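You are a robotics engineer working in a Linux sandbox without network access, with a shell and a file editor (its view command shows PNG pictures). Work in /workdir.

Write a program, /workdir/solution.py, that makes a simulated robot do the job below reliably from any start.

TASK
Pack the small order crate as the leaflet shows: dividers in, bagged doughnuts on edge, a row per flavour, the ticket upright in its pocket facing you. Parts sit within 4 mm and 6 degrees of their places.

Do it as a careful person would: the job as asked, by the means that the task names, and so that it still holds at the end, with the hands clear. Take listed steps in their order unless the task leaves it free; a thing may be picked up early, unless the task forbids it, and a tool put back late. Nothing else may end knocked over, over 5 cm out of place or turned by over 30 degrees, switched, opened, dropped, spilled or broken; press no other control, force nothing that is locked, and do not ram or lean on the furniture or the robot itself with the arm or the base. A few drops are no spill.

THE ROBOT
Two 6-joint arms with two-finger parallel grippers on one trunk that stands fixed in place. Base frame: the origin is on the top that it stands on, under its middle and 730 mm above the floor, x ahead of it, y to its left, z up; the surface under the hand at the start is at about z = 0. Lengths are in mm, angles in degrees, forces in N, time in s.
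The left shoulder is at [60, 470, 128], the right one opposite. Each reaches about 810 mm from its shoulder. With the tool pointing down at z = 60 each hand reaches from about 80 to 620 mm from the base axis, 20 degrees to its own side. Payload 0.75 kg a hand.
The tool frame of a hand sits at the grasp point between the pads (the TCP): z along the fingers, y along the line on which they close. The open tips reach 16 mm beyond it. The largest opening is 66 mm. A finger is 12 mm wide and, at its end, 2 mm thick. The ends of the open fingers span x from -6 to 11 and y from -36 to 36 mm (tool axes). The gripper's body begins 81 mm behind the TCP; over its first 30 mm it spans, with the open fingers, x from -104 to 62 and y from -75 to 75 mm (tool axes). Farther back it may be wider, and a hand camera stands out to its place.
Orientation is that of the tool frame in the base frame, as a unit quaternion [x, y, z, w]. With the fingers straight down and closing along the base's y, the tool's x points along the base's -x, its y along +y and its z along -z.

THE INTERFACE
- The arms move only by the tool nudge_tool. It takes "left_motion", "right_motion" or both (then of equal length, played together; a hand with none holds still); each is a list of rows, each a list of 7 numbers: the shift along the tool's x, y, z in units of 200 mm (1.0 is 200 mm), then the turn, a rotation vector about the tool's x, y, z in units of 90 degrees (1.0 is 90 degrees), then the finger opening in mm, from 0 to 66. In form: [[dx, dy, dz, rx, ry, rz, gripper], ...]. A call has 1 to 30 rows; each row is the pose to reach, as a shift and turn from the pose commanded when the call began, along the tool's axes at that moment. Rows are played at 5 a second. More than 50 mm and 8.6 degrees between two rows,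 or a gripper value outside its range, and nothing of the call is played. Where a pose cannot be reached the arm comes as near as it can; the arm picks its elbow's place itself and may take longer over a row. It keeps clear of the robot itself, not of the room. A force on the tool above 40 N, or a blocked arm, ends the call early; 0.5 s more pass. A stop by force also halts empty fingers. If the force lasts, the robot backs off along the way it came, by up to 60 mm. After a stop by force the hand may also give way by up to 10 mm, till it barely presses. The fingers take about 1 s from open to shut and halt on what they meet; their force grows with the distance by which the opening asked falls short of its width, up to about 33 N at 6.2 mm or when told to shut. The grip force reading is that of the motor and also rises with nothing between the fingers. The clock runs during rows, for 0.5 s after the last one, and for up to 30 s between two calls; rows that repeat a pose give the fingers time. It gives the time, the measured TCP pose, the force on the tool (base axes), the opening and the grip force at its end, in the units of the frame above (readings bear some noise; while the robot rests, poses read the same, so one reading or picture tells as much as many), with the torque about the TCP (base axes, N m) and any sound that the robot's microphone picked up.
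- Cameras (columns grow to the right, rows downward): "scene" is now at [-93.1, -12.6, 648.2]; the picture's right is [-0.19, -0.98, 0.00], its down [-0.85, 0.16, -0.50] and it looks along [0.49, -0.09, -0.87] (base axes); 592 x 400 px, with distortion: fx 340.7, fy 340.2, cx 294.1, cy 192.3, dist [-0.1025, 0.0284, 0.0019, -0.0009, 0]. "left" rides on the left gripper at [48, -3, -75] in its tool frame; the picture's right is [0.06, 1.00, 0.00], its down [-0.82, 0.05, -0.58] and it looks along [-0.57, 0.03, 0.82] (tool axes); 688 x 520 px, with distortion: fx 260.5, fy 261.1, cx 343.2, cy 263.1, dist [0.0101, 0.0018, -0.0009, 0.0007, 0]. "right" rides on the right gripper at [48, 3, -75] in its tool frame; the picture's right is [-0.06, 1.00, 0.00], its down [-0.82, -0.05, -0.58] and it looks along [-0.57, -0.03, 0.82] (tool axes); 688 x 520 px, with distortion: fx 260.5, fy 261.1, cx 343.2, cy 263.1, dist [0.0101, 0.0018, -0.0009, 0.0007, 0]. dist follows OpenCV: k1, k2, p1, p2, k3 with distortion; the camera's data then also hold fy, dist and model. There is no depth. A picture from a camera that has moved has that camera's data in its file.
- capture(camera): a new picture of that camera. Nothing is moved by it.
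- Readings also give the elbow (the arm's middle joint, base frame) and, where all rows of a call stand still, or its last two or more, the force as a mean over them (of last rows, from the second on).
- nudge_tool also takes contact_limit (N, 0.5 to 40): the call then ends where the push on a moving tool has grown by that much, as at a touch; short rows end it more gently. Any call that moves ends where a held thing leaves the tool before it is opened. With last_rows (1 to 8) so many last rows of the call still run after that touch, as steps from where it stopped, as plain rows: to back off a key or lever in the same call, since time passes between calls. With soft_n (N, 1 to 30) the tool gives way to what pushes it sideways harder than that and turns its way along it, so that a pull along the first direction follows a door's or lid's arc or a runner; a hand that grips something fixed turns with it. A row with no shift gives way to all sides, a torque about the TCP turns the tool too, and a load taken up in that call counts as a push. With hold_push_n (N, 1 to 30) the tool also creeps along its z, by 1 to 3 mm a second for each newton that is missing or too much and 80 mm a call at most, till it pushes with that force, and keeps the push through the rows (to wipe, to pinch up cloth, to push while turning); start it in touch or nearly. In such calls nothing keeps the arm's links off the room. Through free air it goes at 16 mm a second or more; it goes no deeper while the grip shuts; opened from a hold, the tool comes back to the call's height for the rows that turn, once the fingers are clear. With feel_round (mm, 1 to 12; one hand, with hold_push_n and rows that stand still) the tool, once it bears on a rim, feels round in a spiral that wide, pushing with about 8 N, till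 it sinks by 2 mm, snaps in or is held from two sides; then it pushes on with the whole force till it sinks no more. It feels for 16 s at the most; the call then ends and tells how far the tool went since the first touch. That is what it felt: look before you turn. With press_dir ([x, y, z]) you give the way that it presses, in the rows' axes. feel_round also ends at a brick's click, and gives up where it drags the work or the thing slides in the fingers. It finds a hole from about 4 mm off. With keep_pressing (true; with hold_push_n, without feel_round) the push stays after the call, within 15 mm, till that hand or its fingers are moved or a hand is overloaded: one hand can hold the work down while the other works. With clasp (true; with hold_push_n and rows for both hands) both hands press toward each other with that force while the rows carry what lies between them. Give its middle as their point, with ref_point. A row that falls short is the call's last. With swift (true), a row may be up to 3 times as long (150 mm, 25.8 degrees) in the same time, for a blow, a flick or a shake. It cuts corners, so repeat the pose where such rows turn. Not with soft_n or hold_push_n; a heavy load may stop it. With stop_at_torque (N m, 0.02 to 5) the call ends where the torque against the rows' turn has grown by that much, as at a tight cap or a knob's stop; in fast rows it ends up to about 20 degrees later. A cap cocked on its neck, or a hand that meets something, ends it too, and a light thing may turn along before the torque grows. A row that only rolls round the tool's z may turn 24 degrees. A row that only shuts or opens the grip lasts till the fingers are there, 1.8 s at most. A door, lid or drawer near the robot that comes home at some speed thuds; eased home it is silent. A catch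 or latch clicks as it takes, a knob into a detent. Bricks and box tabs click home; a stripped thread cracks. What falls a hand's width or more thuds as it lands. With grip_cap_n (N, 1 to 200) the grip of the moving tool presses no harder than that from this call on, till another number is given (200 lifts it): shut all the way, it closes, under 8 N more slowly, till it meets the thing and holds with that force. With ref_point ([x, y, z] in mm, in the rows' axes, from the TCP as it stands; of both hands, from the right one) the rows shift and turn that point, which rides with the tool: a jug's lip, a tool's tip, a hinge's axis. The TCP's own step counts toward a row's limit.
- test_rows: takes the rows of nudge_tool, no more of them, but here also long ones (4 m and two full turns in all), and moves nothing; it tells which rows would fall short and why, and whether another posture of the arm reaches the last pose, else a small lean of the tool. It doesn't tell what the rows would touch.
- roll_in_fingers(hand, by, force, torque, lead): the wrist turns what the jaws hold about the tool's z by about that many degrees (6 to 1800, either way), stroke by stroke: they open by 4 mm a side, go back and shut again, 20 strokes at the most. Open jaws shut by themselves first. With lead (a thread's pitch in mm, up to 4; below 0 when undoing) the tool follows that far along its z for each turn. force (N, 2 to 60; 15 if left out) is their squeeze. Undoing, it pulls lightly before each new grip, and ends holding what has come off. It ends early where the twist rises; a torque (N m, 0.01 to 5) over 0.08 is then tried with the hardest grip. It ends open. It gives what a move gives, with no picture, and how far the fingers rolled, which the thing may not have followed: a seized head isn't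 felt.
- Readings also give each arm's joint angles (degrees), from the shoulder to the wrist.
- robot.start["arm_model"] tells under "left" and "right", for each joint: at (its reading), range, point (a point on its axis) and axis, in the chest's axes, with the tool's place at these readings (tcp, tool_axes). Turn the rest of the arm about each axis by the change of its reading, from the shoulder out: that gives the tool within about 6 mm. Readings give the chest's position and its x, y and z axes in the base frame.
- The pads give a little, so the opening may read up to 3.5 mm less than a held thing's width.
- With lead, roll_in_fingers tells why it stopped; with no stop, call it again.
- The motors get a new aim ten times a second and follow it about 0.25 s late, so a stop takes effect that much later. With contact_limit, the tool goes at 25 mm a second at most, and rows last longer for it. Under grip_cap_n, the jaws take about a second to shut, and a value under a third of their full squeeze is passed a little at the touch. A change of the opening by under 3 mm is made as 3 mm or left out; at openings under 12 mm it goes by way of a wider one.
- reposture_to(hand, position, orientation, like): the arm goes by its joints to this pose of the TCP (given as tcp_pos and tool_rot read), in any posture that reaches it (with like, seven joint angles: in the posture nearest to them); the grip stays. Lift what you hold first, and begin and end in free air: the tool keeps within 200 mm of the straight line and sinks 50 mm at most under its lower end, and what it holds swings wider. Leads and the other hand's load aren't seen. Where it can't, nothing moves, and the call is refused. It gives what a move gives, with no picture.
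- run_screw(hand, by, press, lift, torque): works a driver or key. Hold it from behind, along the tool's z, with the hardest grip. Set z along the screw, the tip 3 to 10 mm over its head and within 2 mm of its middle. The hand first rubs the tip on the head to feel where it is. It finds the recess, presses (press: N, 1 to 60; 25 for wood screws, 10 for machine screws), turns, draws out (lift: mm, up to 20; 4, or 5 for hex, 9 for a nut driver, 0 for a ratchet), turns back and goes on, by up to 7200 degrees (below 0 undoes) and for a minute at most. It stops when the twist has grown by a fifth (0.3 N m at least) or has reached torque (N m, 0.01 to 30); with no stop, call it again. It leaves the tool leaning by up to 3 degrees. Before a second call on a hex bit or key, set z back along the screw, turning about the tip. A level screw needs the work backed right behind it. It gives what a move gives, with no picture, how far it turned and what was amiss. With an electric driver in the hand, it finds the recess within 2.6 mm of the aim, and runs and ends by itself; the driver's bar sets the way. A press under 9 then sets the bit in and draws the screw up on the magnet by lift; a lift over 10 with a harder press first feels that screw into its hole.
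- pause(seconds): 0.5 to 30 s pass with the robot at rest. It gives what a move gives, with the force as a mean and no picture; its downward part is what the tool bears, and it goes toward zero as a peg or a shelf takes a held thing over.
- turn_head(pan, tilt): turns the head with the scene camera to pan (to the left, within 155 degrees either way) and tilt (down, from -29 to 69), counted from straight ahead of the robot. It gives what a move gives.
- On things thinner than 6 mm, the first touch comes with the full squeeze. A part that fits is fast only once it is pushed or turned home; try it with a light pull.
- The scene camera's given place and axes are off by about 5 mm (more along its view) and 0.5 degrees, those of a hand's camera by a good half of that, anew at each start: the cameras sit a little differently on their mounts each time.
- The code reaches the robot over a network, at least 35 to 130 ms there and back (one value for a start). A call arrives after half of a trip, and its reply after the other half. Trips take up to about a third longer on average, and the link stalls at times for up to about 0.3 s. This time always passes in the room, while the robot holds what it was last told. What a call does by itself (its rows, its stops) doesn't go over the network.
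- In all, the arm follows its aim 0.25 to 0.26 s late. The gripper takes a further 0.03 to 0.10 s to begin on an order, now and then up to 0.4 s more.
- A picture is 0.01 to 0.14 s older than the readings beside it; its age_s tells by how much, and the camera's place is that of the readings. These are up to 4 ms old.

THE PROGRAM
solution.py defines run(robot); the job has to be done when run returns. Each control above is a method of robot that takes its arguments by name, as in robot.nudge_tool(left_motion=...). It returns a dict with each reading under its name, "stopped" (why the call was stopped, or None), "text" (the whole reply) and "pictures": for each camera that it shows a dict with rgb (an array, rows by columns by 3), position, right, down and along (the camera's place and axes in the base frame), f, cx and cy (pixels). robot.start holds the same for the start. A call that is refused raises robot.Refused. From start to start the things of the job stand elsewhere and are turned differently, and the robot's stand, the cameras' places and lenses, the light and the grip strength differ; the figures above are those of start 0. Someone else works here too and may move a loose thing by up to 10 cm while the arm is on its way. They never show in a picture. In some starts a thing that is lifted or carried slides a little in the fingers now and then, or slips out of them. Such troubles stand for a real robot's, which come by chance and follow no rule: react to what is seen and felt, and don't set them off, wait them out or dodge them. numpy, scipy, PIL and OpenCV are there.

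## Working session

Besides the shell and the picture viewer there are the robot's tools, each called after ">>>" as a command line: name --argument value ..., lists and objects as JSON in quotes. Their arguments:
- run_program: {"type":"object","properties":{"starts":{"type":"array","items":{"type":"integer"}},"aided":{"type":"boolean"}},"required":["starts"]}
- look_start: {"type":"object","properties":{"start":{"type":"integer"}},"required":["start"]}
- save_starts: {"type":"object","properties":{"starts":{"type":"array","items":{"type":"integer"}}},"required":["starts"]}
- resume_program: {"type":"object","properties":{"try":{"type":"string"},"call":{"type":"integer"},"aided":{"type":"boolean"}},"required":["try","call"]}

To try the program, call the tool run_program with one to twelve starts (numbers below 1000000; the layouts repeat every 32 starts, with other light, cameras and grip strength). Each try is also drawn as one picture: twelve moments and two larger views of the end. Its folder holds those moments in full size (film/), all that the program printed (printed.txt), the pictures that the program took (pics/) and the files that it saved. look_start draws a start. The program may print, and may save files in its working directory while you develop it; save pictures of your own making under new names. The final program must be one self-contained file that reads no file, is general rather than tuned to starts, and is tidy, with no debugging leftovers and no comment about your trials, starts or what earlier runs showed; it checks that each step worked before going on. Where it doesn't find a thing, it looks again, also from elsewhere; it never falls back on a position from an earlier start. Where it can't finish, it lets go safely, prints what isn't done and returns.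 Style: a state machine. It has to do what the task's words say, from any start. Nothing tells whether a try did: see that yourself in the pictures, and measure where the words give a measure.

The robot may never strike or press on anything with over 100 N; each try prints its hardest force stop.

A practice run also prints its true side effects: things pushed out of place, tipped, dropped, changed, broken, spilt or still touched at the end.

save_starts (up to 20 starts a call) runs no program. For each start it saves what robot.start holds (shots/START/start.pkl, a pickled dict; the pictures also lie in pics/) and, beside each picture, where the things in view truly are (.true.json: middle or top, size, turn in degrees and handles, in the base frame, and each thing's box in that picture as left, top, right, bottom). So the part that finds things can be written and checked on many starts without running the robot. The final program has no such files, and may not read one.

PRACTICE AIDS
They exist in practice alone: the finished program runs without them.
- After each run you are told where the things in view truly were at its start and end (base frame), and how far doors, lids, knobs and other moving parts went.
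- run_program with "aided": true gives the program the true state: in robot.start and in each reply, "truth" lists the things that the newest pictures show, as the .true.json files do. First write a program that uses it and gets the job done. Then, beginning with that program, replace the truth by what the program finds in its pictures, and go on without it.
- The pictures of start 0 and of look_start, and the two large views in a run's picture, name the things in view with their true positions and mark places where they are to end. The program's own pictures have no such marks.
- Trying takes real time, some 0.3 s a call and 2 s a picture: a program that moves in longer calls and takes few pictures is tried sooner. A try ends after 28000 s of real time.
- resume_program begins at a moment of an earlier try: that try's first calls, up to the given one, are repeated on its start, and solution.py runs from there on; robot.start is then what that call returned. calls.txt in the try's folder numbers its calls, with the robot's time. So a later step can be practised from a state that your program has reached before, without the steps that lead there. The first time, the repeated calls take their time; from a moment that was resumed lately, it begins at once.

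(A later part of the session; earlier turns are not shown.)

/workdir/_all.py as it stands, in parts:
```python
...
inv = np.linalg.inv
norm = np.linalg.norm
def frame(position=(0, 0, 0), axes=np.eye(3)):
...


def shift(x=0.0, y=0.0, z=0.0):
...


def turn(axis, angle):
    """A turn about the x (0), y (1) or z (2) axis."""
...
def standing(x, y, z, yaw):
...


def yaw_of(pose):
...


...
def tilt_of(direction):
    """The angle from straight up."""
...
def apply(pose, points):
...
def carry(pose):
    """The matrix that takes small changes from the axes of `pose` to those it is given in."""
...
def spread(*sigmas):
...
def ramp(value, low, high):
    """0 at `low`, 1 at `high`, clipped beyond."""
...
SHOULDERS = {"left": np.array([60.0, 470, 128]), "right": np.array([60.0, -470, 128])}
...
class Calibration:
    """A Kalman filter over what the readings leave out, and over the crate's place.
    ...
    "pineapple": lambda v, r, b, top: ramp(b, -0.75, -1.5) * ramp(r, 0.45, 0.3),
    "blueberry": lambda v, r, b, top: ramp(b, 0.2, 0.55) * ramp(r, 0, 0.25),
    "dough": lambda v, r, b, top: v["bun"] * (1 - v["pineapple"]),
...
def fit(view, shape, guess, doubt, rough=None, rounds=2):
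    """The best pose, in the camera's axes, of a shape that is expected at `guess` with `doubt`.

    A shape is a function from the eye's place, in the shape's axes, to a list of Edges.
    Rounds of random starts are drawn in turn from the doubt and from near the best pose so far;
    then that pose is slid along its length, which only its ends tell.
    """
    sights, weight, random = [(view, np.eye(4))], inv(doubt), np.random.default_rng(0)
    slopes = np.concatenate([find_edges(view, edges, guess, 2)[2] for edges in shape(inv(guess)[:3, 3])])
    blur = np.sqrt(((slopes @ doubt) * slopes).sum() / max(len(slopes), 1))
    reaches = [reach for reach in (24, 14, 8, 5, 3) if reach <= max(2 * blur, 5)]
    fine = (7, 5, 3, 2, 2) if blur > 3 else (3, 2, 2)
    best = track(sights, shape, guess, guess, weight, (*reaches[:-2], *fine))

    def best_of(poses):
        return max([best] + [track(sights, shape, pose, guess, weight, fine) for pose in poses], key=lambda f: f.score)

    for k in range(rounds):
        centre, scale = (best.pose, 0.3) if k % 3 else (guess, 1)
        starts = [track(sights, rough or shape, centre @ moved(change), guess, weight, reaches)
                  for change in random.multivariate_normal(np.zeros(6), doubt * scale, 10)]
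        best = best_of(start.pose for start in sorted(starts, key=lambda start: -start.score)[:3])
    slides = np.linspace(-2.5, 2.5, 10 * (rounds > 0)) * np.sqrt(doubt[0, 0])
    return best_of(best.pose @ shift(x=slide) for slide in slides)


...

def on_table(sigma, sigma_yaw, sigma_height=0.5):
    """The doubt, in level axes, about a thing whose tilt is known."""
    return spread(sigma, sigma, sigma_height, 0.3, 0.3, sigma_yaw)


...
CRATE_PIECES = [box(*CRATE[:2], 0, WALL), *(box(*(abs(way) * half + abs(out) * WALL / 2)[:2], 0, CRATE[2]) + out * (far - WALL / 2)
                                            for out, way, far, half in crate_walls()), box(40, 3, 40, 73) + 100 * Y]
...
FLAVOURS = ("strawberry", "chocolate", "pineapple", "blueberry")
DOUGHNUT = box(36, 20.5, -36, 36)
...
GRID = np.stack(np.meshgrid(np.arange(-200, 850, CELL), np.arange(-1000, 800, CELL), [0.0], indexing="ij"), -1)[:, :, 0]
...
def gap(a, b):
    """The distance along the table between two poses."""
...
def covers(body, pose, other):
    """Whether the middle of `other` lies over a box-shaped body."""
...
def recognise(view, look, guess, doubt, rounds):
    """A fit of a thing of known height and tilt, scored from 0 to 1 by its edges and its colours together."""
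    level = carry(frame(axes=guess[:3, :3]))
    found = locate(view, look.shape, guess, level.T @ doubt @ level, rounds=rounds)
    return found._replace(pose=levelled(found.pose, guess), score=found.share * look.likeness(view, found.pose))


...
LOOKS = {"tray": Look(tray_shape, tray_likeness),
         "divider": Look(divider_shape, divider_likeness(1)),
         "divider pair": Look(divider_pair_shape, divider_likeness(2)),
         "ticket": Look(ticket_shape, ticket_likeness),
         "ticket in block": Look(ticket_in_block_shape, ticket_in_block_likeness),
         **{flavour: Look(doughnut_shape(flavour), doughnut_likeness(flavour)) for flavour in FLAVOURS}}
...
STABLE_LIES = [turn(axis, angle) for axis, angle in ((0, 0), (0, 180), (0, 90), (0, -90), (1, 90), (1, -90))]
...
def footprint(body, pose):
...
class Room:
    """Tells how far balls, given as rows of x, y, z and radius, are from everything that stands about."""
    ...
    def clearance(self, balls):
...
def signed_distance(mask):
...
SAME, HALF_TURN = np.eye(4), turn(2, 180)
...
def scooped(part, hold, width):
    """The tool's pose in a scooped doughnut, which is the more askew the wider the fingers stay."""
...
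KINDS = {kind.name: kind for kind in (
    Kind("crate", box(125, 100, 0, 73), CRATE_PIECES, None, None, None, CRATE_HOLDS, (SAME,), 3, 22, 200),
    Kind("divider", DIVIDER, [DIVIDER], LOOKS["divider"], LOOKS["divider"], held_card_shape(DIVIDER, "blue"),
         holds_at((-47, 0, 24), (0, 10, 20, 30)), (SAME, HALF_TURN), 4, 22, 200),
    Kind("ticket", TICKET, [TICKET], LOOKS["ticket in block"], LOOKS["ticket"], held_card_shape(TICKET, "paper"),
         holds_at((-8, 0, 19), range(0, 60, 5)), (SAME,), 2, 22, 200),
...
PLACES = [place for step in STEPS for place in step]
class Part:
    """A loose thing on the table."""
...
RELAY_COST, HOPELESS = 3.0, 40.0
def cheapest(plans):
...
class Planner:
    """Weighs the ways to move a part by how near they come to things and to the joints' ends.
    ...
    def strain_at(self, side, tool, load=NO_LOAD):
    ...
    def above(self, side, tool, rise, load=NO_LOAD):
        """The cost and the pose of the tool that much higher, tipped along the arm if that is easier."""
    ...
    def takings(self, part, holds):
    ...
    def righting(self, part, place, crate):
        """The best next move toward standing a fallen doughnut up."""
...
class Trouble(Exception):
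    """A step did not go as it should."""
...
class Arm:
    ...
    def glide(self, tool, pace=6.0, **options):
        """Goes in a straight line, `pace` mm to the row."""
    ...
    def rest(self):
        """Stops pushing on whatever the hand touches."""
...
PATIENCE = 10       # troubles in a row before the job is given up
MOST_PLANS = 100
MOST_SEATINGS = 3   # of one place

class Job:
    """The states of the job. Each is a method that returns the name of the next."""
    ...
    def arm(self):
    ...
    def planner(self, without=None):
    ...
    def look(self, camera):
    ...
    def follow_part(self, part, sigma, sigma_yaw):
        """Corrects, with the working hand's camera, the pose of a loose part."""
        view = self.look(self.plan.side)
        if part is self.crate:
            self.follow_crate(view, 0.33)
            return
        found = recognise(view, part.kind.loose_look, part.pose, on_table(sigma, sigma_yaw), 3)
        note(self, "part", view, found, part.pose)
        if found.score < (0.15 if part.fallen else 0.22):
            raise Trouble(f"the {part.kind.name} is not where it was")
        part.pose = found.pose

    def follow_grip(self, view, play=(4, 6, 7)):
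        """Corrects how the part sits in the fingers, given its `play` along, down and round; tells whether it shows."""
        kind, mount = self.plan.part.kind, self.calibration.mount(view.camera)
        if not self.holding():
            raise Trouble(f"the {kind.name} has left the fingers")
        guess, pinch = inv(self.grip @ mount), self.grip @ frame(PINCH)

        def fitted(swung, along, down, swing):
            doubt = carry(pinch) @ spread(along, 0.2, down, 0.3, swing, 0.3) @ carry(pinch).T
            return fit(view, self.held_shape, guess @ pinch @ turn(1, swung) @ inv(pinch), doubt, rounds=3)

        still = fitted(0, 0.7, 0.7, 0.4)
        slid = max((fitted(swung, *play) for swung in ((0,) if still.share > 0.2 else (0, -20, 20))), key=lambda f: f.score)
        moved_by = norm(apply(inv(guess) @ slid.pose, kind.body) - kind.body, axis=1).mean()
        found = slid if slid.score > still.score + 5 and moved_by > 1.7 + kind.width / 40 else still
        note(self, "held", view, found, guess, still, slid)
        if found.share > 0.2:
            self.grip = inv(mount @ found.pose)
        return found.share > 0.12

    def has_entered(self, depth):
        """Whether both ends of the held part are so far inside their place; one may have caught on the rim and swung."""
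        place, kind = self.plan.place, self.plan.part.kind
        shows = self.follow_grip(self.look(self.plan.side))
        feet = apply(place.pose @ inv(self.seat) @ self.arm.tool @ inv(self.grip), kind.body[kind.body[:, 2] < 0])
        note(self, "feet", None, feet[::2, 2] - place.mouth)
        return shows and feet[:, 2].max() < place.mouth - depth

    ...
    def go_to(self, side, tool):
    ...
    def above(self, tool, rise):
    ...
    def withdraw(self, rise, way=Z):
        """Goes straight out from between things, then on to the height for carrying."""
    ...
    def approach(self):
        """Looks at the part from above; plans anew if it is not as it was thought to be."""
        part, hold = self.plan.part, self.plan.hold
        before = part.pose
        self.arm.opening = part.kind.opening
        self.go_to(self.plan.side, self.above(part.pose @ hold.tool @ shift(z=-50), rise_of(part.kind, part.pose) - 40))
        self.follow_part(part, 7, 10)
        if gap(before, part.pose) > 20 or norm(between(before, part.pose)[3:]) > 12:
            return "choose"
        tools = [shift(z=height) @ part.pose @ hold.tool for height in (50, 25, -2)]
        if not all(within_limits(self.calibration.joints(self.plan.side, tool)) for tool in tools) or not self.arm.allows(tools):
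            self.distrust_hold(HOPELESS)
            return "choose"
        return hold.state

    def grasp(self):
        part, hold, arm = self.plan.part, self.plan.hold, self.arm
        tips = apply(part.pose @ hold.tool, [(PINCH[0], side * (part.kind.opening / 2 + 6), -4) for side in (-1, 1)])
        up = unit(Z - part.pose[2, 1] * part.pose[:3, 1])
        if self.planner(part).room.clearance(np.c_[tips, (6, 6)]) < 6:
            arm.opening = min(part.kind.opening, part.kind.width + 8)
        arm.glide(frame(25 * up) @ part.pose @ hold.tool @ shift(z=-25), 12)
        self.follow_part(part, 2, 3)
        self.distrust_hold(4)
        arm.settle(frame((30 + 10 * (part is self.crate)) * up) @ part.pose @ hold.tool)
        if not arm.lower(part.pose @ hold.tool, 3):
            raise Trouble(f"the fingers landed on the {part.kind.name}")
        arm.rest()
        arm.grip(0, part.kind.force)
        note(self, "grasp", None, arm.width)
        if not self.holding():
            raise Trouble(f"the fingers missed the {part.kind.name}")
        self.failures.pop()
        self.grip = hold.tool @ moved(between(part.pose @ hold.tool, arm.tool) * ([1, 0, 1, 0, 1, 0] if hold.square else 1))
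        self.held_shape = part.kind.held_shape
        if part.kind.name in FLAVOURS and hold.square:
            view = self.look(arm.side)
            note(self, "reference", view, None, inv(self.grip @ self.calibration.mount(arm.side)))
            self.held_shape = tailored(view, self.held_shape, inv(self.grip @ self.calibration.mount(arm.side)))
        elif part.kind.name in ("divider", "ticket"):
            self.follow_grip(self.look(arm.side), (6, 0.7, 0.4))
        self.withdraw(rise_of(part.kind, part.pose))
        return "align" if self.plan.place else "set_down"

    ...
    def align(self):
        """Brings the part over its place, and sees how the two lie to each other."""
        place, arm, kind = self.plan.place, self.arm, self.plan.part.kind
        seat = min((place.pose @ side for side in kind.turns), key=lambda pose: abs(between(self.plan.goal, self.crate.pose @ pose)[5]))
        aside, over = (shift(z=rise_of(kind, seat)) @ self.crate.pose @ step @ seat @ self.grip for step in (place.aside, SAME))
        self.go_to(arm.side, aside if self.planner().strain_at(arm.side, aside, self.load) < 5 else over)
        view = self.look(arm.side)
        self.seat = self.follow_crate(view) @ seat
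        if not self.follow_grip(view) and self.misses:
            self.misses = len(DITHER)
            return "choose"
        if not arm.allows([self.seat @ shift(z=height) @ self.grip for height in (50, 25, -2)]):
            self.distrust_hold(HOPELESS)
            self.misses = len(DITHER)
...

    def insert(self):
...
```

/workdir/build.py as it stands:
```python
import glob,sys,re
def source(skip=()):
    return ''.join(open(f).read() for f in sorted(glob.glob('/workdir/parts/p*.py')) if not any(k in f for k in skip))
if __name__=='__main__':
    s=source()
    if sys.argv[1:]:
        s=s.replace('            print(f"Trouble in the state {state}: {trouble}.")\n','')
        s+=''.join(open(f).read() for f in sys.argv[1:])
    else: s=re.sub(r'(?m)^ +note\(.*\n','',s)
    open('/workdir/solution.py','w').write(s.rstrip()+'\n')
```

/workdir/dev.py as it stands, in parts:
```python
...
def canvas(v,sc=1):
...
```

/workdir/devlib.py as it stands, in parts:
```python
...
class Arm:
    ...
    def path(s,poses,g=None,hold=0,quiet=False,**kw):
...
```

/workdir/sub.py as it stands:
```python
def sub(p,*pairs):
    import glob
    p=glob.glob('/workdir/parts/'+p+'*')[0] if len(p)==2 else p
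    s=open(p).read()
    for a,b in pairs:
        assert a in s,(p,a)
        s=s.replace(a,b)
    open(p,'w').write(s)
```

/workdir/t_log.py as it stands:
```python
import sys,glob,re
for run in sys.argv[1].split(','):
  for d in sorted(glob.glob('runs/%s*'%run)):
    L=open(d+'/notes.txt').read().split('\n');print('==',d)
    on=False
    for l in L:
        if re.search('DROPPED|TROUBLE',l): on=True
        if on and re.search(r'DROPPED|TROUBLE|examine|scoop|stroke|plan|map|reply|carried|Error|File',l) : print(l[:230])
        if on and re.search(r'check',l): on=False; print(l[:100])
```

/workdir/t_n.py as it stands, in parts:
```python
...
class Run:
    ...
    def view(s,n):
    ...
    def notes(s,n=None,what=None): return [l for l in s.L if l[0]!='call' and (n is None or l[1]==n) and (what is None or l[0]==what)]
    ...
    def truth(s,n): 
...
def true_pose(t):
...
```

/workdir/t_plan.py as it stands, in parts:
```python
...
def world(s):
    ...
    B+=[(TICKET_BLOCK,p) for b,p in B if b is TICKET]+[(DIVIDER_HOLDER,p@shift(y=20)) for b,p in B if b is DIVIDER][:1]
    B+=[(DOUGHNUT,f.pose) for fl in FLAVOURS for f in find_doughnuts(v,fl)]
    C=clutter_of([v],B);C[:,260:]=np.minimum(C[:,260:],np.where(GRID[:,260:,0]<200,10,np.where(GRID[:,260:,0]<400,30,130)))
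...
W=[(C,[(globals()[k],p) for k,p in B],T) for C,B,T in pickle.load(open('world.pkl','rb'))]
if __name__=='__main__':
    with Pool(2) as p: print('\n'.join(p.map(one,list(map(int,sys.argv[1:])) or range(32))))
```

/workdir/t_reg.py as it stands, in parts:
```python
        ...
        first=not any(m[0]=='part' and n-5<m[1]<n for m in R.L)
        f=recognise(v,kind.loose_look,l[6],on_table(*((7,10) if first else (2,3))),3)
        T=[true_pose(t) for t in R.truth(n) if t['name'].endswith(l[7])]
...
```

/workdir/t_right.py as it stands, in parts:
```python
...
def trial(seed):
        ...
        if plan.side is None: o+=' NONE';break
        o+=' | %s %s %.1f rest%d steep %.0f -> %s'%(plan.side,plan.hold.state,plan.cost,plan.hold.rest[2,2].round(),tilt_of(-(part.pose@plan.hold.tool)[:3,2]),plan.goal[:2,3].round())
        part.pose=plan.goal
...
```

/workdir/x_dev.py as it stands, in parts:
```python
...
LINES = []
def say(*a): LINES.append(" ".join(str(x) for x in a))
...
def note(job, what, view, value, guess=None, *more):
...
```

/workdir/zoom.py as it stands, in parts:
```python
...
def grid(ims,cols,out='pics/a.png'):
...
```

```bash
cd /workdir && export OMP_NUM_THREADS=1 OPENBLAS_NUM_THREADS=1 && cat t_plan.py | head -30 && cat > t_mov.py <<'E'
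from t_plan import *
def setup(seed):
    rnd=np.random.default_rng(seed);s=seed%32
    C,B,T=W[s];P=[]
    for t in T:
        n=t['name'];k=[k for k in KINDS if k+' doughnut' in n or n.endswith(k)]
        if k and k[0]=='crate': crate=standing(*t['centre'][:2],0,t['yaw'])@shift(y=-3.5)
        elif k and k[0] in FLAVOURS: P.append(Part(KINDS[k[0]],standing(*t['centre'],t['yaw'])))
    D=[p for p in P if p.kind.name!='blueberry'];part=D[rnd.integers(len(D))];P.remove(part)
    P=[p for p in P if p.kind.name=='blueberry' or FLAVOURS.index(p.kind.name)>FLAVOURS.index(part.kind.name) or p.kind is part.kind and rnd.random()<.5]
    bodies=B+[(q,p.pose) for p in P for q in p.kind.pieces]+[(q,crate) for q in CRATE_PIECES]
    room=Room(C,bodies);lie=STABLE_LIES[rnd.choice([2,3])]
    for _ in range(300):
        a=rnd.uniform(0,360);xy=apply(part.pose@turn(2,a),(rnd.uniform(40,110),0,0))[:2]
        pose=standing(*xy,0,yaw_of(part.pose)+rnd.normal(0,15))@lie
        h=room.heights[footprint(DOUGHNUT,pose)].max()
        if h<=20 and not covers(KINDS['crate'].body,crate,pose): break
    else: return None
    pose[2,3]=-apply(lie,DOUGHNUT)[:,2].min()+h*.6
    part.pose=pose
    return part,room,crate
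def trial(seed):
    w=setup(seed)
    if not w: return '%d none'%seed
    part,room,crate=w;t0=time.time();o='%3d %s '%(seed,part.pose[:3,3].round())
    for _ in range(4):
        plan=Planner(Calibration({}),room,[]).righting(part,next(q for q in PLACES if q.kind is part.kind),crate)
        if plan.side is None or plan.cost>HOPELESS: o+=' NONE';break
        o+=' | %s %s %.1f rest%d steep %.0f -> %s'%(plan.side[0],plan.hold.state,plan.cost,plan.hold.rest[2,2].round(),tilt_of(-(part.pose@plan.hold.tool)[:3,2]),plan.goal[:2,3].round())
        part.pose=plan.goal
        if not part.fallen: break
    return o+' %.0fs'%(time.time()-t0)
if __name__=='__main__':
    with Pool(2) as p: L=p.map(trial,range(int(sys.argv[1]),int(sys.argv[2])) if len(sys.argv)==3 else map(int,sys.argv[2:]),1)
    import re
    easy=[l for l in L if re.fullmatch(r'[^|]*\| . scoop [3-6]\.\d rest1 [^|]*',l)]
    print(len(easy),'easy of',len(L));print('\n'.join(l for l in L if l not in easy))
E
time python t_mov.py 0 160
```

```text
from dev import *
from lay import things
import sys
from multiprocessing import Pool
def desc(p):
    if p.side is None: return 'NONE'
    T=p.hold.tool;lean=np.degrees(np.arctan2(T[2,0],-T[2,2]))*-1
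    return '%s%d%s%s'%(p.side[0],round(lean),'' if p.hold.square else 't','' if p.place else '>')+('(%.0f)'%p.cost if p.cost>2.5 else '')
def world(s):
    v=View('scene',pic(f'shots/{s}/pics/000_scene.png'),Balance());c=find_crate(v);T=things(s)
    B=[(KINDS['crate'].body,c)]+[(TRAY,f.pose) for f in find_trays(v,c)]+[(DIVIDER,f.pose) for f in find_dividers(v,2)[:2]]+[(TICKET,f.pose) for f in find_tickets(v)[:1]]
    B+=[(TICKET_BLOCK,p) for b,p in B if b is TICKET]+[(DIVIDER_HOLDER,p@shift(y=20)) for b,p in B if b is DIVIDER][:1]
    B+=[(DOUGHNUT,f.pose) for fl in FLAVOURS for f in find_doughnuts(v,fl)]
    C=clutter_of([v],B);C[:,260:]=np.minimum(C[:,260:],np.where(GRID[:,260:,0]<200,10,np.where(GRID[:,260:,0]<400,30,130)))
    return C,[(b,p) for b,p in B if b is TRAY or b is TICKET_BLOCK or b is DIVIDER_HOLDER],T
def one(s):
    C,B,T=W[s];P=[];t0=time.time()
    for t in T:
        n=t['name'];k=[k for k in KINDS if k+' doughnut' in n or n.endswith(k)]
        if k and k[0]=='crate': crate=standing(*t['centre'][:2],0,t['yaw'])@shift(y=-3.5)
        elif k: P.append(Part(KINDS[k[0]],standing(*t['centre'],t['yaw']+90*(k[0]=='divider'))))
    o='%2d'%s
    if abs(yaw_of(crate)+90)>20: crate=standing(260,np.mean([p[1,3] for b,p in B if b is TRAY]) if sum(b is TRAY for b,p in B)==2 else -50,0,-90);o+='*'
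    cal=Calibration({});done=[]
    for step in STEPS:
        step=list(step);o+=' |'
        for _ in range(7):
            if not step: break
            pl=Planner(cal,Room(C,B+[(p.kind.body,p.pose) for p in P]+[(q,crate) for q in CRATE_PIECES]),[])
            plan=pl.next_move([p for p in P if p.kind is step[0].kind],step,crate);o+=' '+desc(plan)
128 easy of 160
 12 [ 179. -286.   32.]  | r drag 7.8 rest1 steep 0 -> [ 231. -256.] | r scoop 4.8 rest1 steep 20 -> [ -20. -220.] 1s
 23 [ 447. -233.   27.]  | r drag 7.2 rest1 steep 0 -> [ 395. -263.] | r scoop 6.1 rest1 steep 20 -> [160.  20.] 1s
 24 [251. 461.  27.]  | l drag 7.9 rest1 steep 0 -> [251. 361.] | l scoop 4.9 rest1 steep 20 -> [520. 320.] 1s
 31 [437. 182.  32.]  | l scoop 7.7 rest1 steep 20 -> [  70. -100.] 1s
 40 [ 238. -415.   32.]  | r drag 6.6 rest1 steep 0 -> [ 255. -425.] | r scoop 5.1 rest1 steep 20 -> [ 550. -400.] 1s
 41 [ 178. -258.   21.]  | r scoop 7.1 rest1 steep 20 -> [  40. -250.] 1s
 52 [  61. -276.   21.]  | r drag 8.4 rest1 steep 0 -> [ 161. -276.] | r scoop 4.4 rest1 steep 20 -> [  40. -220.] 1s
 58 [432. 152.  32.]  | l drag 6.6 rest1 steep 0 -> [452. 152.] | l scoop 5.0 rest1 steep 20 -> [490. 320.] 1s
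 63 [424. 149.  32.]  | l scoop 9.2 rest1 steep 20 -> [  70. -100.] 1s
 66 [ 519. -303.   27.]  | r drag 7.7 rest1 steep 0 -> [ 485. -323.] | r scoop 4.8 rest1 steep 20 -> [ 550. -400.] 1s
 78 [581. 250.  27.]  | l drag 8.1 rest1 steep 0 -> [511. 290.] | l scoop 6.6 rest1 steep 20 -> [100.  80.] 2s
 86 [ 281. -394.   32.]  | r drag 6.6 rest1 steep 0 -> [ 271. -411.] | r scoop 4.5 rest1 steep 20 -> [ 100. -220.] 1s
 95 [414. 151.  32.]  | l scoop 8.5 rest1 steep 20 -> [  70. -100.] 1s
 97 [401. 366.  27.]  | l drag 6.9 rest1 steep 0 -> [367. 386.] | l scoop 3.9 rest1 steep 20 -> [370. 440.] 1s
105 [ 393. -214.   27.]  | r drag 6.9 rest1 steep 0 -> [ 433. -214.] | r scoop 4.6 rest1 steep 20 -> [ 580. -430.] 1s
112 [155.  61.  27.]  | l drag 6.9 rest1 steep 0 -> [137.  71.] | l scoop 3.9 rest1 steep 20 -> [100. 140.] 1s
114 [ 414. -217.   27.]  | r drag 7.2 rest1 steep 0 -> [ 454. -217.] | r scoop 5.0 rest1 steep 20 -> [ 580. -490.] 1s
119 [ 92. 172.  21.]  | l drag 7.2 rest1 steep 0 -> [152. 172.] | l scoop 4.3 rest1 steep 20 -> [130.  50.] 2s
120 [ 483. -127.   27.]  | r scoop 7.8 rest1 steep 20 -> [ 550. -430.] 0s
124 [ 161. -809.   27.]  | r scoop 19.6 rest0 steep 20 -> [  10. -730.] | r grasp 3.5 rest1 steep 45 -> [  10. -730.] 2s
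127 [564. 137.  27.]  | l drag 9.9 rest1 steep 25 -> [564. 257.] | l scoop 8.5 rest1 steep 20 -> [  70. -100.] 1s
128 [414. 366.  27.]  | l drag 6.6 rest1 steep 0 -> [414. 346.] | l scoop 5.4 rest1 steep 20 -> [130. 110.] 2s
131 [534.  98.  27.]  | l drag 9.9 rest1 steep 25 -> [474. 202.] | l scoop 7.0 rest1 steep 20 -> [ 40. 140.] 2s
132 [ 247. -426.   32.]  | r drag 6.6 rest1 steep 0 -> [ 257. -409.] | r scoop 4.8 rest1 steep 20 -> [  40. -190.] 1s
137 [396.  -6.  27.]  | l scoop 20.1 rest0 steep 20 -> [100. 200.] | l grasp 3.2 rest1 steep 45 -> [ 70. 200.] 4s
141 [ 58. -59.  32.]  | l drag 9.4 rest1 steep 25 -> [  28. -111.] | r scoop 4.1 rest1 steep 20 -> [  40. -130.] 1s
143 [ 482. -145.   27.]  | r scoop 22.1 rest0 steep 20 -> [ 550. -430.] | r grasp 3.0 rest1 steep 45 -> [ 580. -430.] 2s
145 [376. 435.  27.]  | l drag 6.9 rest1 steep 0 -> [342. 415.] | l scoop 4.5 rest1 steep 20 -> [340. 470.] 1s
150 [504. 195.  27.]  | l drag 6.8 rest1 steep 0 -> [494. 212.] | l scoop 4.7 rest1 steep 20 -> [520. 290.] 1s
154 [ 519. -326.   27.]  | r drag 7.1 rest1 steep 0 -> [ 499. -360.] | r scoop 3.9 rest1 steep 20 -> [ 580. -400.] 1s
156 [ 159. -325.   27.]  | r drag 6.9 rest1 steep 0 -> [ 194. -305.] | r scoop 4.8 rest1 steep 20 -> [  10. -190.] 1s
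157 [365. 212.  32.]  | l scoop 7.3 rest1 steep 20 -> [520. 260.] 0s
real	1m25.164s
user	2m47.503s
sys	0m0.726s
```

```bash
cd /workdir && export OMP_NUM_THREADS=1 OPENBLAS_NUM_THREADS=1 && python - <<'E'
from t_n import *
R=Run('039_start23')
print([(n,c) for n,(c,f) in R.files.items() if 160<n<200])
ims=[canvas(R.view(n),.8) for n in (164,167,179,181,183)]+[canvas(R.view(173),.93)]
grid(ims,3)
E
```

```text
[(161, 'right'), (164, 'right'), (167, 'right'), (173, 'scene'), (175, 'scene'), (177, 'scene'), (179, 'right'), (181, 'right'), (183, 'right'), (186, 'scene'), (188, 'scene'), (190, 'scene'), (192, 'scene'), (194, 'scene'), (196, 'scene'), (198, 'scene')]
```

View /workdir/pics/a.png

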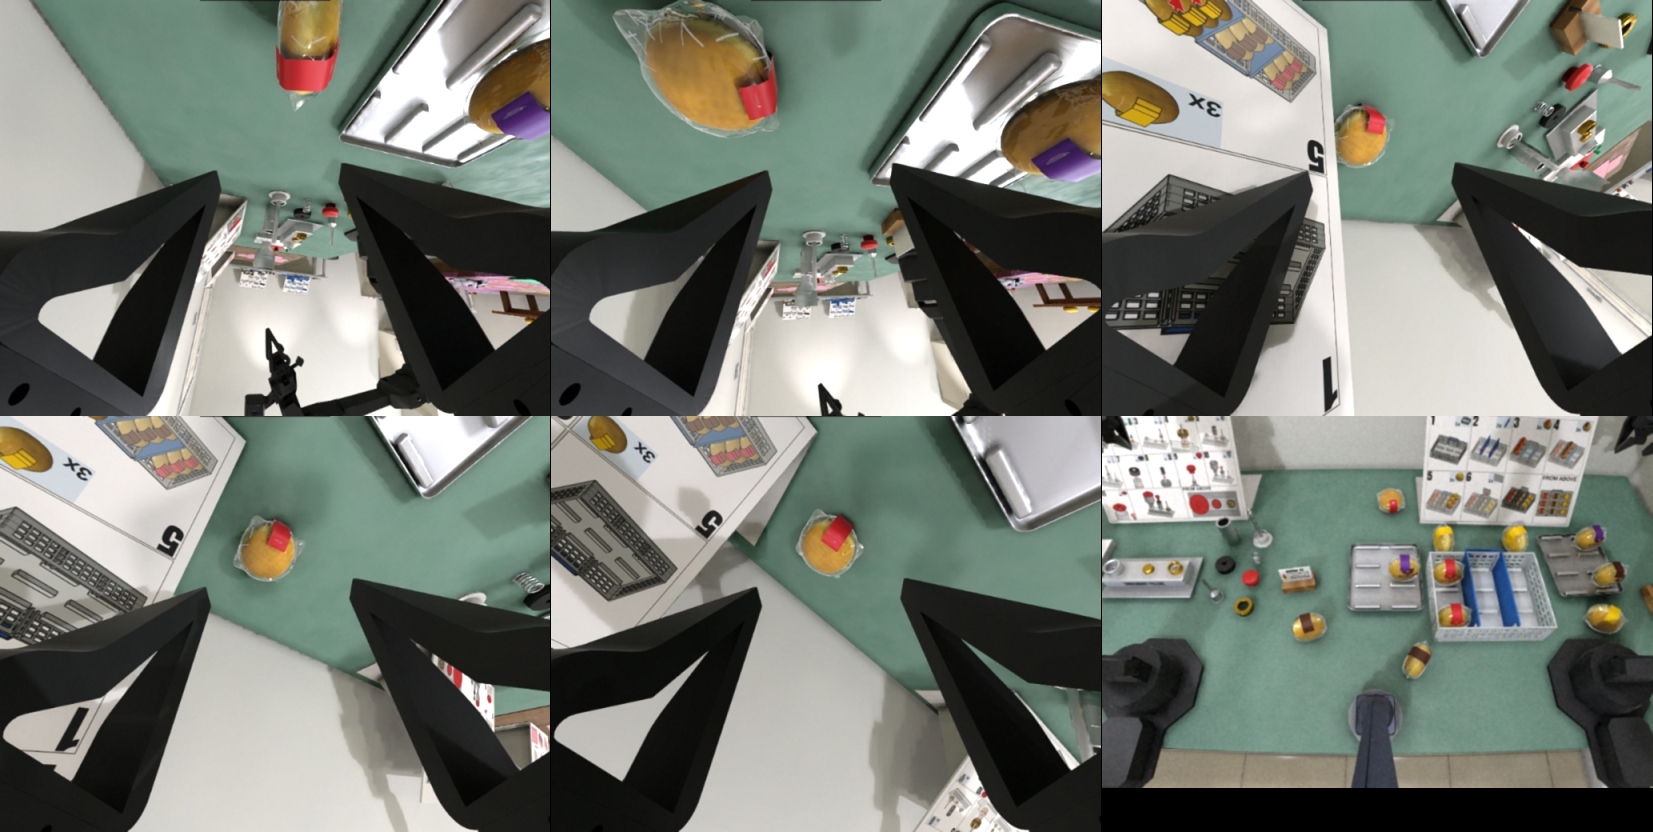

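```bash
cd /workdir && export OMP_NUM_THREADS=1 OPENBLAS_NUM_THREADS=1 && cat > /tmp/e2.py <<'E'
import sys; sys.path.insert(0,'/workdir')
from sub import sub
sub('p3',
('''    slides = np.linspace(-2.5, 2.5, 10 * (rounds > 0)) * np.sqrt(doubt[0, 0])
''','''    span = 2.5 * np.sqrt(doubt[0, 0])
    slides = np.linspace(-span, span, max(10, int(span / 2)) * (rounds > 0))
'''),
('''def on_table(sigma, sigma_yaw, sigma_height=0.5):
    """The doubt, in level axes, about a thing whose tilt is known."""
    return spread(sigma, sigma, sigma_height, 0.3, 0.3, sigma_yaw)''','''def on_table(sigma, sigma_yaw, sigma_height=0.5, along=1):
    """The doubt, in level axes, about a thing whose tilt is known; it is `along` times as great along its length."""
    return spread(along * sigma, sigma, sigma_height, 0.3, 0.3, sigma_yaw)'''))
sub('p5',
('level = carry(frame(axes=guess[:3, :3]))','level = carry(turn(2, -yaw_of(guess)) @ frame(axes=guess[:3, :3]))'))
sub('p8',
('on_table(sigma, sigma_yaw), 3)\n        note(self, "part"','on_table(sigma, sigma_yaw, along=4 if part.kind.name == "divider" else 1), 3)\n        note(self, "part"'),
('tells whether it shows."""','tells how well it shows."""'),
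('return found.share > 0.12','return found.share'),
('shows = self.follow_grip(self.look(self.plan.side))','shows = self.follow_grip(self.look(self.plan.side)) > FAINT'),
('if not self.follow_grip(view) and self.misses:','if self.follow_grip(view) < FAINT and self.misses:'),
('''MOST_PLANS = 100
''','''FAINT = 0.12        # a held part that shows less well is not where it is thought to be
MOST_PLANS = 100
'''),
('''        self.failures.pop()
        self.grip = hold.tool''','''        self.grip = hold.tool'''),
('''        elif part.kind.name in ("divider", "ticket"):
            self.follow_grip(self.look(arm.side), (6, 0.7, 0.4))
''','''        elif part.kind.name in ("divider", "ticket") and self.follow_grip(self.look(arm.side), (6, 0.7, 0.4)) < 0.3:
            self.grip = None
            raise Trouble(f"the {part.kind.name} does not sit in the fingers as it should")
        self.failures.pop()
'''),
('if self.planner(part).room','if self.planner(part).room'),
('''        if gap(before, part.pose) > 20 or''','''        if gap(before, part.pose) > 15 or'''))
E
python /tmp/e2.py; python - <<'E'
from t_n import *
R=Run('039_start21')
for n in (49,52,131,134):
    l=R.notes(n,'part')[0];v=R.view(n);t=time.time()
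    f=recognise(v,LOOKS['divider'],l[6],on_table(7,10,along=4),3)
    T=min([true_pose(t) for t in R.truth(n) if t['name'].endswith('divider')],key=lambda t:abs(apply(inv(t),f.pose[:3,3])[1]))
    print(n,'%.2f'%f.score,apply(inv(T),f.pose[:3,3]),'%.1fs'%(time.time()-t))
E
sed -i 's/on_table(\*((7,10) if first else (2,3)))/on_table(*((7,10) if first else (2,3)),along=4 if l[7]=="divider" else 1)/; s/03\[45\]_/03[459]_/' t_reg.py; python t_reg.py | grep -v "034_start21 \(166\|176\|225\|274\|323\)\|039_start21 [2-5][0-9][0-9]"
```

```text
49 0.52 [-1.26 -0.09  0.  ] 0.8s
52 0.36 [-0.52  0.28  0.  ] 0.8s
131 0.78 [-1.83 -1.25  0.  ] 0.8s
134 0.42 [-4.49 -1.13  0.  ] 0.7s
034_start20 138 divider False [0.3  1.09 0.78] [-2.66  1.07  0.75] 0.76 0.76
034_start20 160 divider True [0.76 0.57 0.69] [-2.41  0.56  0.66] 0.83 0.80
034_start20 163 divider False [1.05 1.2  0.66] [-1.58  1.17  0.67] 0.82 0.80
034_start20 680 ticket True [-0.02 -3.44 -0.62] [-0.04 -3.23 -0.31] 0.37 0.34
034_start21 49 divider True [12.26 -1.43 -0.31] [ 0.   -1.93  0.07] 0.48 0.47
034_start21 52 divider False [12.  -1.6 -0.3] [ 0.41 -1.96 -0.03] 0.38 0.46
034_start22 27 divider True [ 2.41 -0.2  -0.32] [-0.24 -0.2  -0.32] 0.68 0.68
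034_start22 30 divider False [ 2.74  0.19 -0.52] [-0.9   0.25 -0.53] 0.72 0.71
034_start22 55 divider True [ 2.58 -0.04 -0.41] [-0.6  -0.02 -0.39] 0.74 0.74
034_start22 58 divider False [ 2.98  0.25 -0.45] [-0.39  0.31 -0.46] 0.73 0.73
035_start11 81 divider True [14.63 -3.06 -1.  ] [-1.39 -2.71 -1.08] 0.72 0.89
035_start11 84 divider False [14.95 -3.87 -1.07] [-0.16 -3.57 -1.07] 0.78 0.86
039_start21 49 divider True [-46.05   0.08  -0.58] [1.26 0.09 0.17] 0.31 0.52
039_start21 52 divider False [-46.06   0.54  -0.74] [-46.84   0.56  -0.73] 0.31 0.31
039_start21 131 divider True [-21.82   1.32  -0.15] [ 1.83  1.25 -0.28] 0.59 0.78
039_start21 134 divider False [-21.78   1.92  -0.97] [-21.69   2.    -0.97] 0.31 0.32
039_start21 171 divider True [-48.99  -0.18   0.14] [ 6.19 -0.04  0.14] 0.35 0.54
039_start21 174 divider False [-48.94  -0.55  -0.14] [-37.14  -0.62  -0.18] 0.17 0.18
039_start22 27 divider True [ 1.3  -0.15 -0.57] [-1.7  -0.14 -0.59] 0.77 0.78
039_start30 27 divider True [ 7.65  1.67 -0.22] [ 4.42  1.68 -0.2 ] 0.80 0.80
039_start30 30 divider False [ 7.91  0.86 -0.26] [ 3.73  0.82 -0.22] 0.73 0.74
('divider', True) 58 rms [22.32 16.09 10.47 24.21 15.75  3.54  0.64  0.65] min score [0.01 0.  ]
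('divider', False) 50 rms [18.76  9.18  0.56 17.9   9.18  0.56  0.74  0.74] min score [0.16 0.16]
('ticket', True) 12 rms [2.33 3.29 0.51 2.28 3.25 0.49 0.53 0.53] min score [0.37 0.34]
('ticket', False) 12 rms [2.19 3.53 0.56 2.11 3.52 0.57 0.54 0.54] min score [0.43 0.41]
```

```bash
cd /workdir && export OMP_NUM_THREADS=1 OPENBLAS_NUM_THREADS=1 && cat > /tmp/e3.py <<'E'
import sys; sys.path.insert(0,'/workdir')
from sub import sub
sub('p6',
('product((SAME, HALF_TURN), range(0, 360, 90), (0, 25)):','product((SAME, HALF_TURN), range(0, 360, 45), (0, 20, 35, 48)):'),
('''        self.distances = np.stack([signed_distance(self.heights >= level) for level in self.levels], -1)
''','''        self.distances = np.stack([signed_distance(self.heights >= level) for level in self.levels], -1)
        bare = GRID[self.heights == 0][:, :2]
        self.table = bare.min(0), bare.max(0)

    def inland(self, points):
        """How far points are from the table's edge."""
        return np.minimum(points[..., :2] - self.table[0], self.table[1] - points[..., :2]).min(-1)
'''),
('''            risk = ramp(space, 90, 50) + norm(spots - first.part.pose[:3, 3], axis=1) / (1000 if first.hold.state == "grasp" else 200)
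''','''            carried = norm(spots - first.part.pose[:3, 3], axis=1) / (1000 if first.hold.state == "grasp" else 200)
            risk = ramp(space, 90, 50) + 2 * ramp(self.room.inland(spots), 140, 50) + carried
'''),
('"""The best way to slide a flat doughnut to where it can be scooped."""','"""The best way to slide a flat doughnut to where it can be scooped, or else into easier reach."""'),
('''        bare = GRID[self.room.heights == 0]
        scoops''','''        scoops'''),
('''                off_table = ((goal[:3, 3] < bare.min(0) + 60) | (goal[:3, 3] > bare.max(0) - 60))[:2].any()
''','''                off_table = self.room.inland(goal[:3, 3]) < min(60, self.room.inland(part.pose[:3, 3]))
'''),
('''                onward = cheapest(self.takings(Part(part.kind, goal), scoops)).cost
''','''                stretch = abs(gap(goal, frame(SHOULDERS[first.side])) - 380)
                onward = min(cheapest(self.takings(Part(part.kind, goal), scoops)).cost, 18 + stretch / 25)
'''))
E
python /tmp/e3.py; cat > t_mov2.py <<'E'
from t_mov import *
import t_mov
def job(a):
    s,x,y,yaw=a
    C,B,T=W[s];P=[]
    for t in T:
        n=t['name'];k=[k for k in KINDS if k+' doughnut' in n or n.endswith(k)]
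        if k and k[0]=='crate': crate=standing(*t['centre'][:2],0,t['yaw'])@shift(y=-3.5)
        elif k and k[0] in FLAVOURS: P.append(Part(KINDS[k[0]],standing(*t['centre'],t['yaw'])))
    pose=standing(x,y,21,yaw)@turn(0,90);part=min(P,key=lambda p:gap(p.pose,pose));P.remove(part);part.pose=pose
    room=Room(C,B+[(q,p.pose) for p in P for q in p.kind.pieces]+[(q,crate) for q in CRATE_PIECES])
    t_mov.setup=lambda seed:(part,room,crate)
    return trial(s)
for yaw in (-79,-30,10): print(job((23,571,-44,yaw)))
print(job((23,600,-20,-79)))
E
python t_mov2.py
```

```text
 23 [571. -44.  21.]  | l drag 10.6 rest1 steep 48 -> [551. -44.] | r scoop 6.6 rest1 steep 20 -> [160.  20.] 1s
 23 [571. -44.  21.]  | l drag 11.2 rest1 steep 48 -> [519. -14.] | r scoop 6.4 rest1 steep 20 -> [160.  20.] 3s
 23 [571. -44.  21.]  | l drag 15.2 rest1 steep 48 -> [484.   6.] | r scoop 9.0 rest1 steep 20 -> [160.  20.] 4s
 23 [600. -20.  21.]  | r drag 11.5 rest1 steep 48 -> [520. -20.] | r scoop 6.4 rest1 steep 20 -> [160.  20.] 2s
```

```bash
cd /workdir && export OMP_NUM_THREADS=1 OPENBLAS_NUM_THREADS=1 && cat > x_knock.py <<'E'
# ---- fault injection: a doughnut is knocked flat before it is fetched
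RND = np.random.default_rng(int(time.time()))
_approach = Job.approach
def approach(job):
    part, hold, arm = job.plan.part, job.plan.hold, job.arm
    n = sum("KNOCKED" in l for l in LINES)
    if part.kind.name in FLAVOURS and not part.fallen and n < 5 and not getattr(job, "just", 0) and not covers(job.crate.kind.body, job.crate.pose, part.pose):
        pl = job.planner(part); far = RND.uniform(30, 55)
        def tool(s, y, z=8): return part.pose @ shift(0, s * y, z) @ hold.tool
        ways = [s for s in (-1, 1) if pl.room.clearance(np.array([[*apply(part.pose, (0, s * (far + 25), 20)), 33], [*apply(part.pose, (0, -s * 30, 30)), 6]])) > 0
                and all(pl.strain_at(arm.side, tool(s, y, z)) < 6 for y, z in ((-32, 8), (far, 8), (far, 70)))]
        if ways and RND.random() < 0.8:
            s = RND.choice(ways); arm.opening = 3
            job.go_to(arm.side, job.above(tool(s, -32), 70)); arm.glide(tool(s, -32), 8); arm.glide(tool(s, 0), 4, free=False); arm.glide(tool(s, far, 8), 8, free=False); job.withdraw(70)
            say("KNOCKED", part.pose[:3, 3]); job.just = 1
    elif job.plan.place: job.just = getattr(job, "just", 0)
    return _approach(job)
Job.approach = approach
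_check = Job.check
def check(job):
    job.just = 0
    return _check(job)
Job.check = check
E
sed -i 's/DROPPED|TROUBLE/DROPPED|KNOCKED|TROUBLE/g' t_log.py; python build.py x_dev.py x_knock.py && python -c "import solution"
```

```text
(no output)
```

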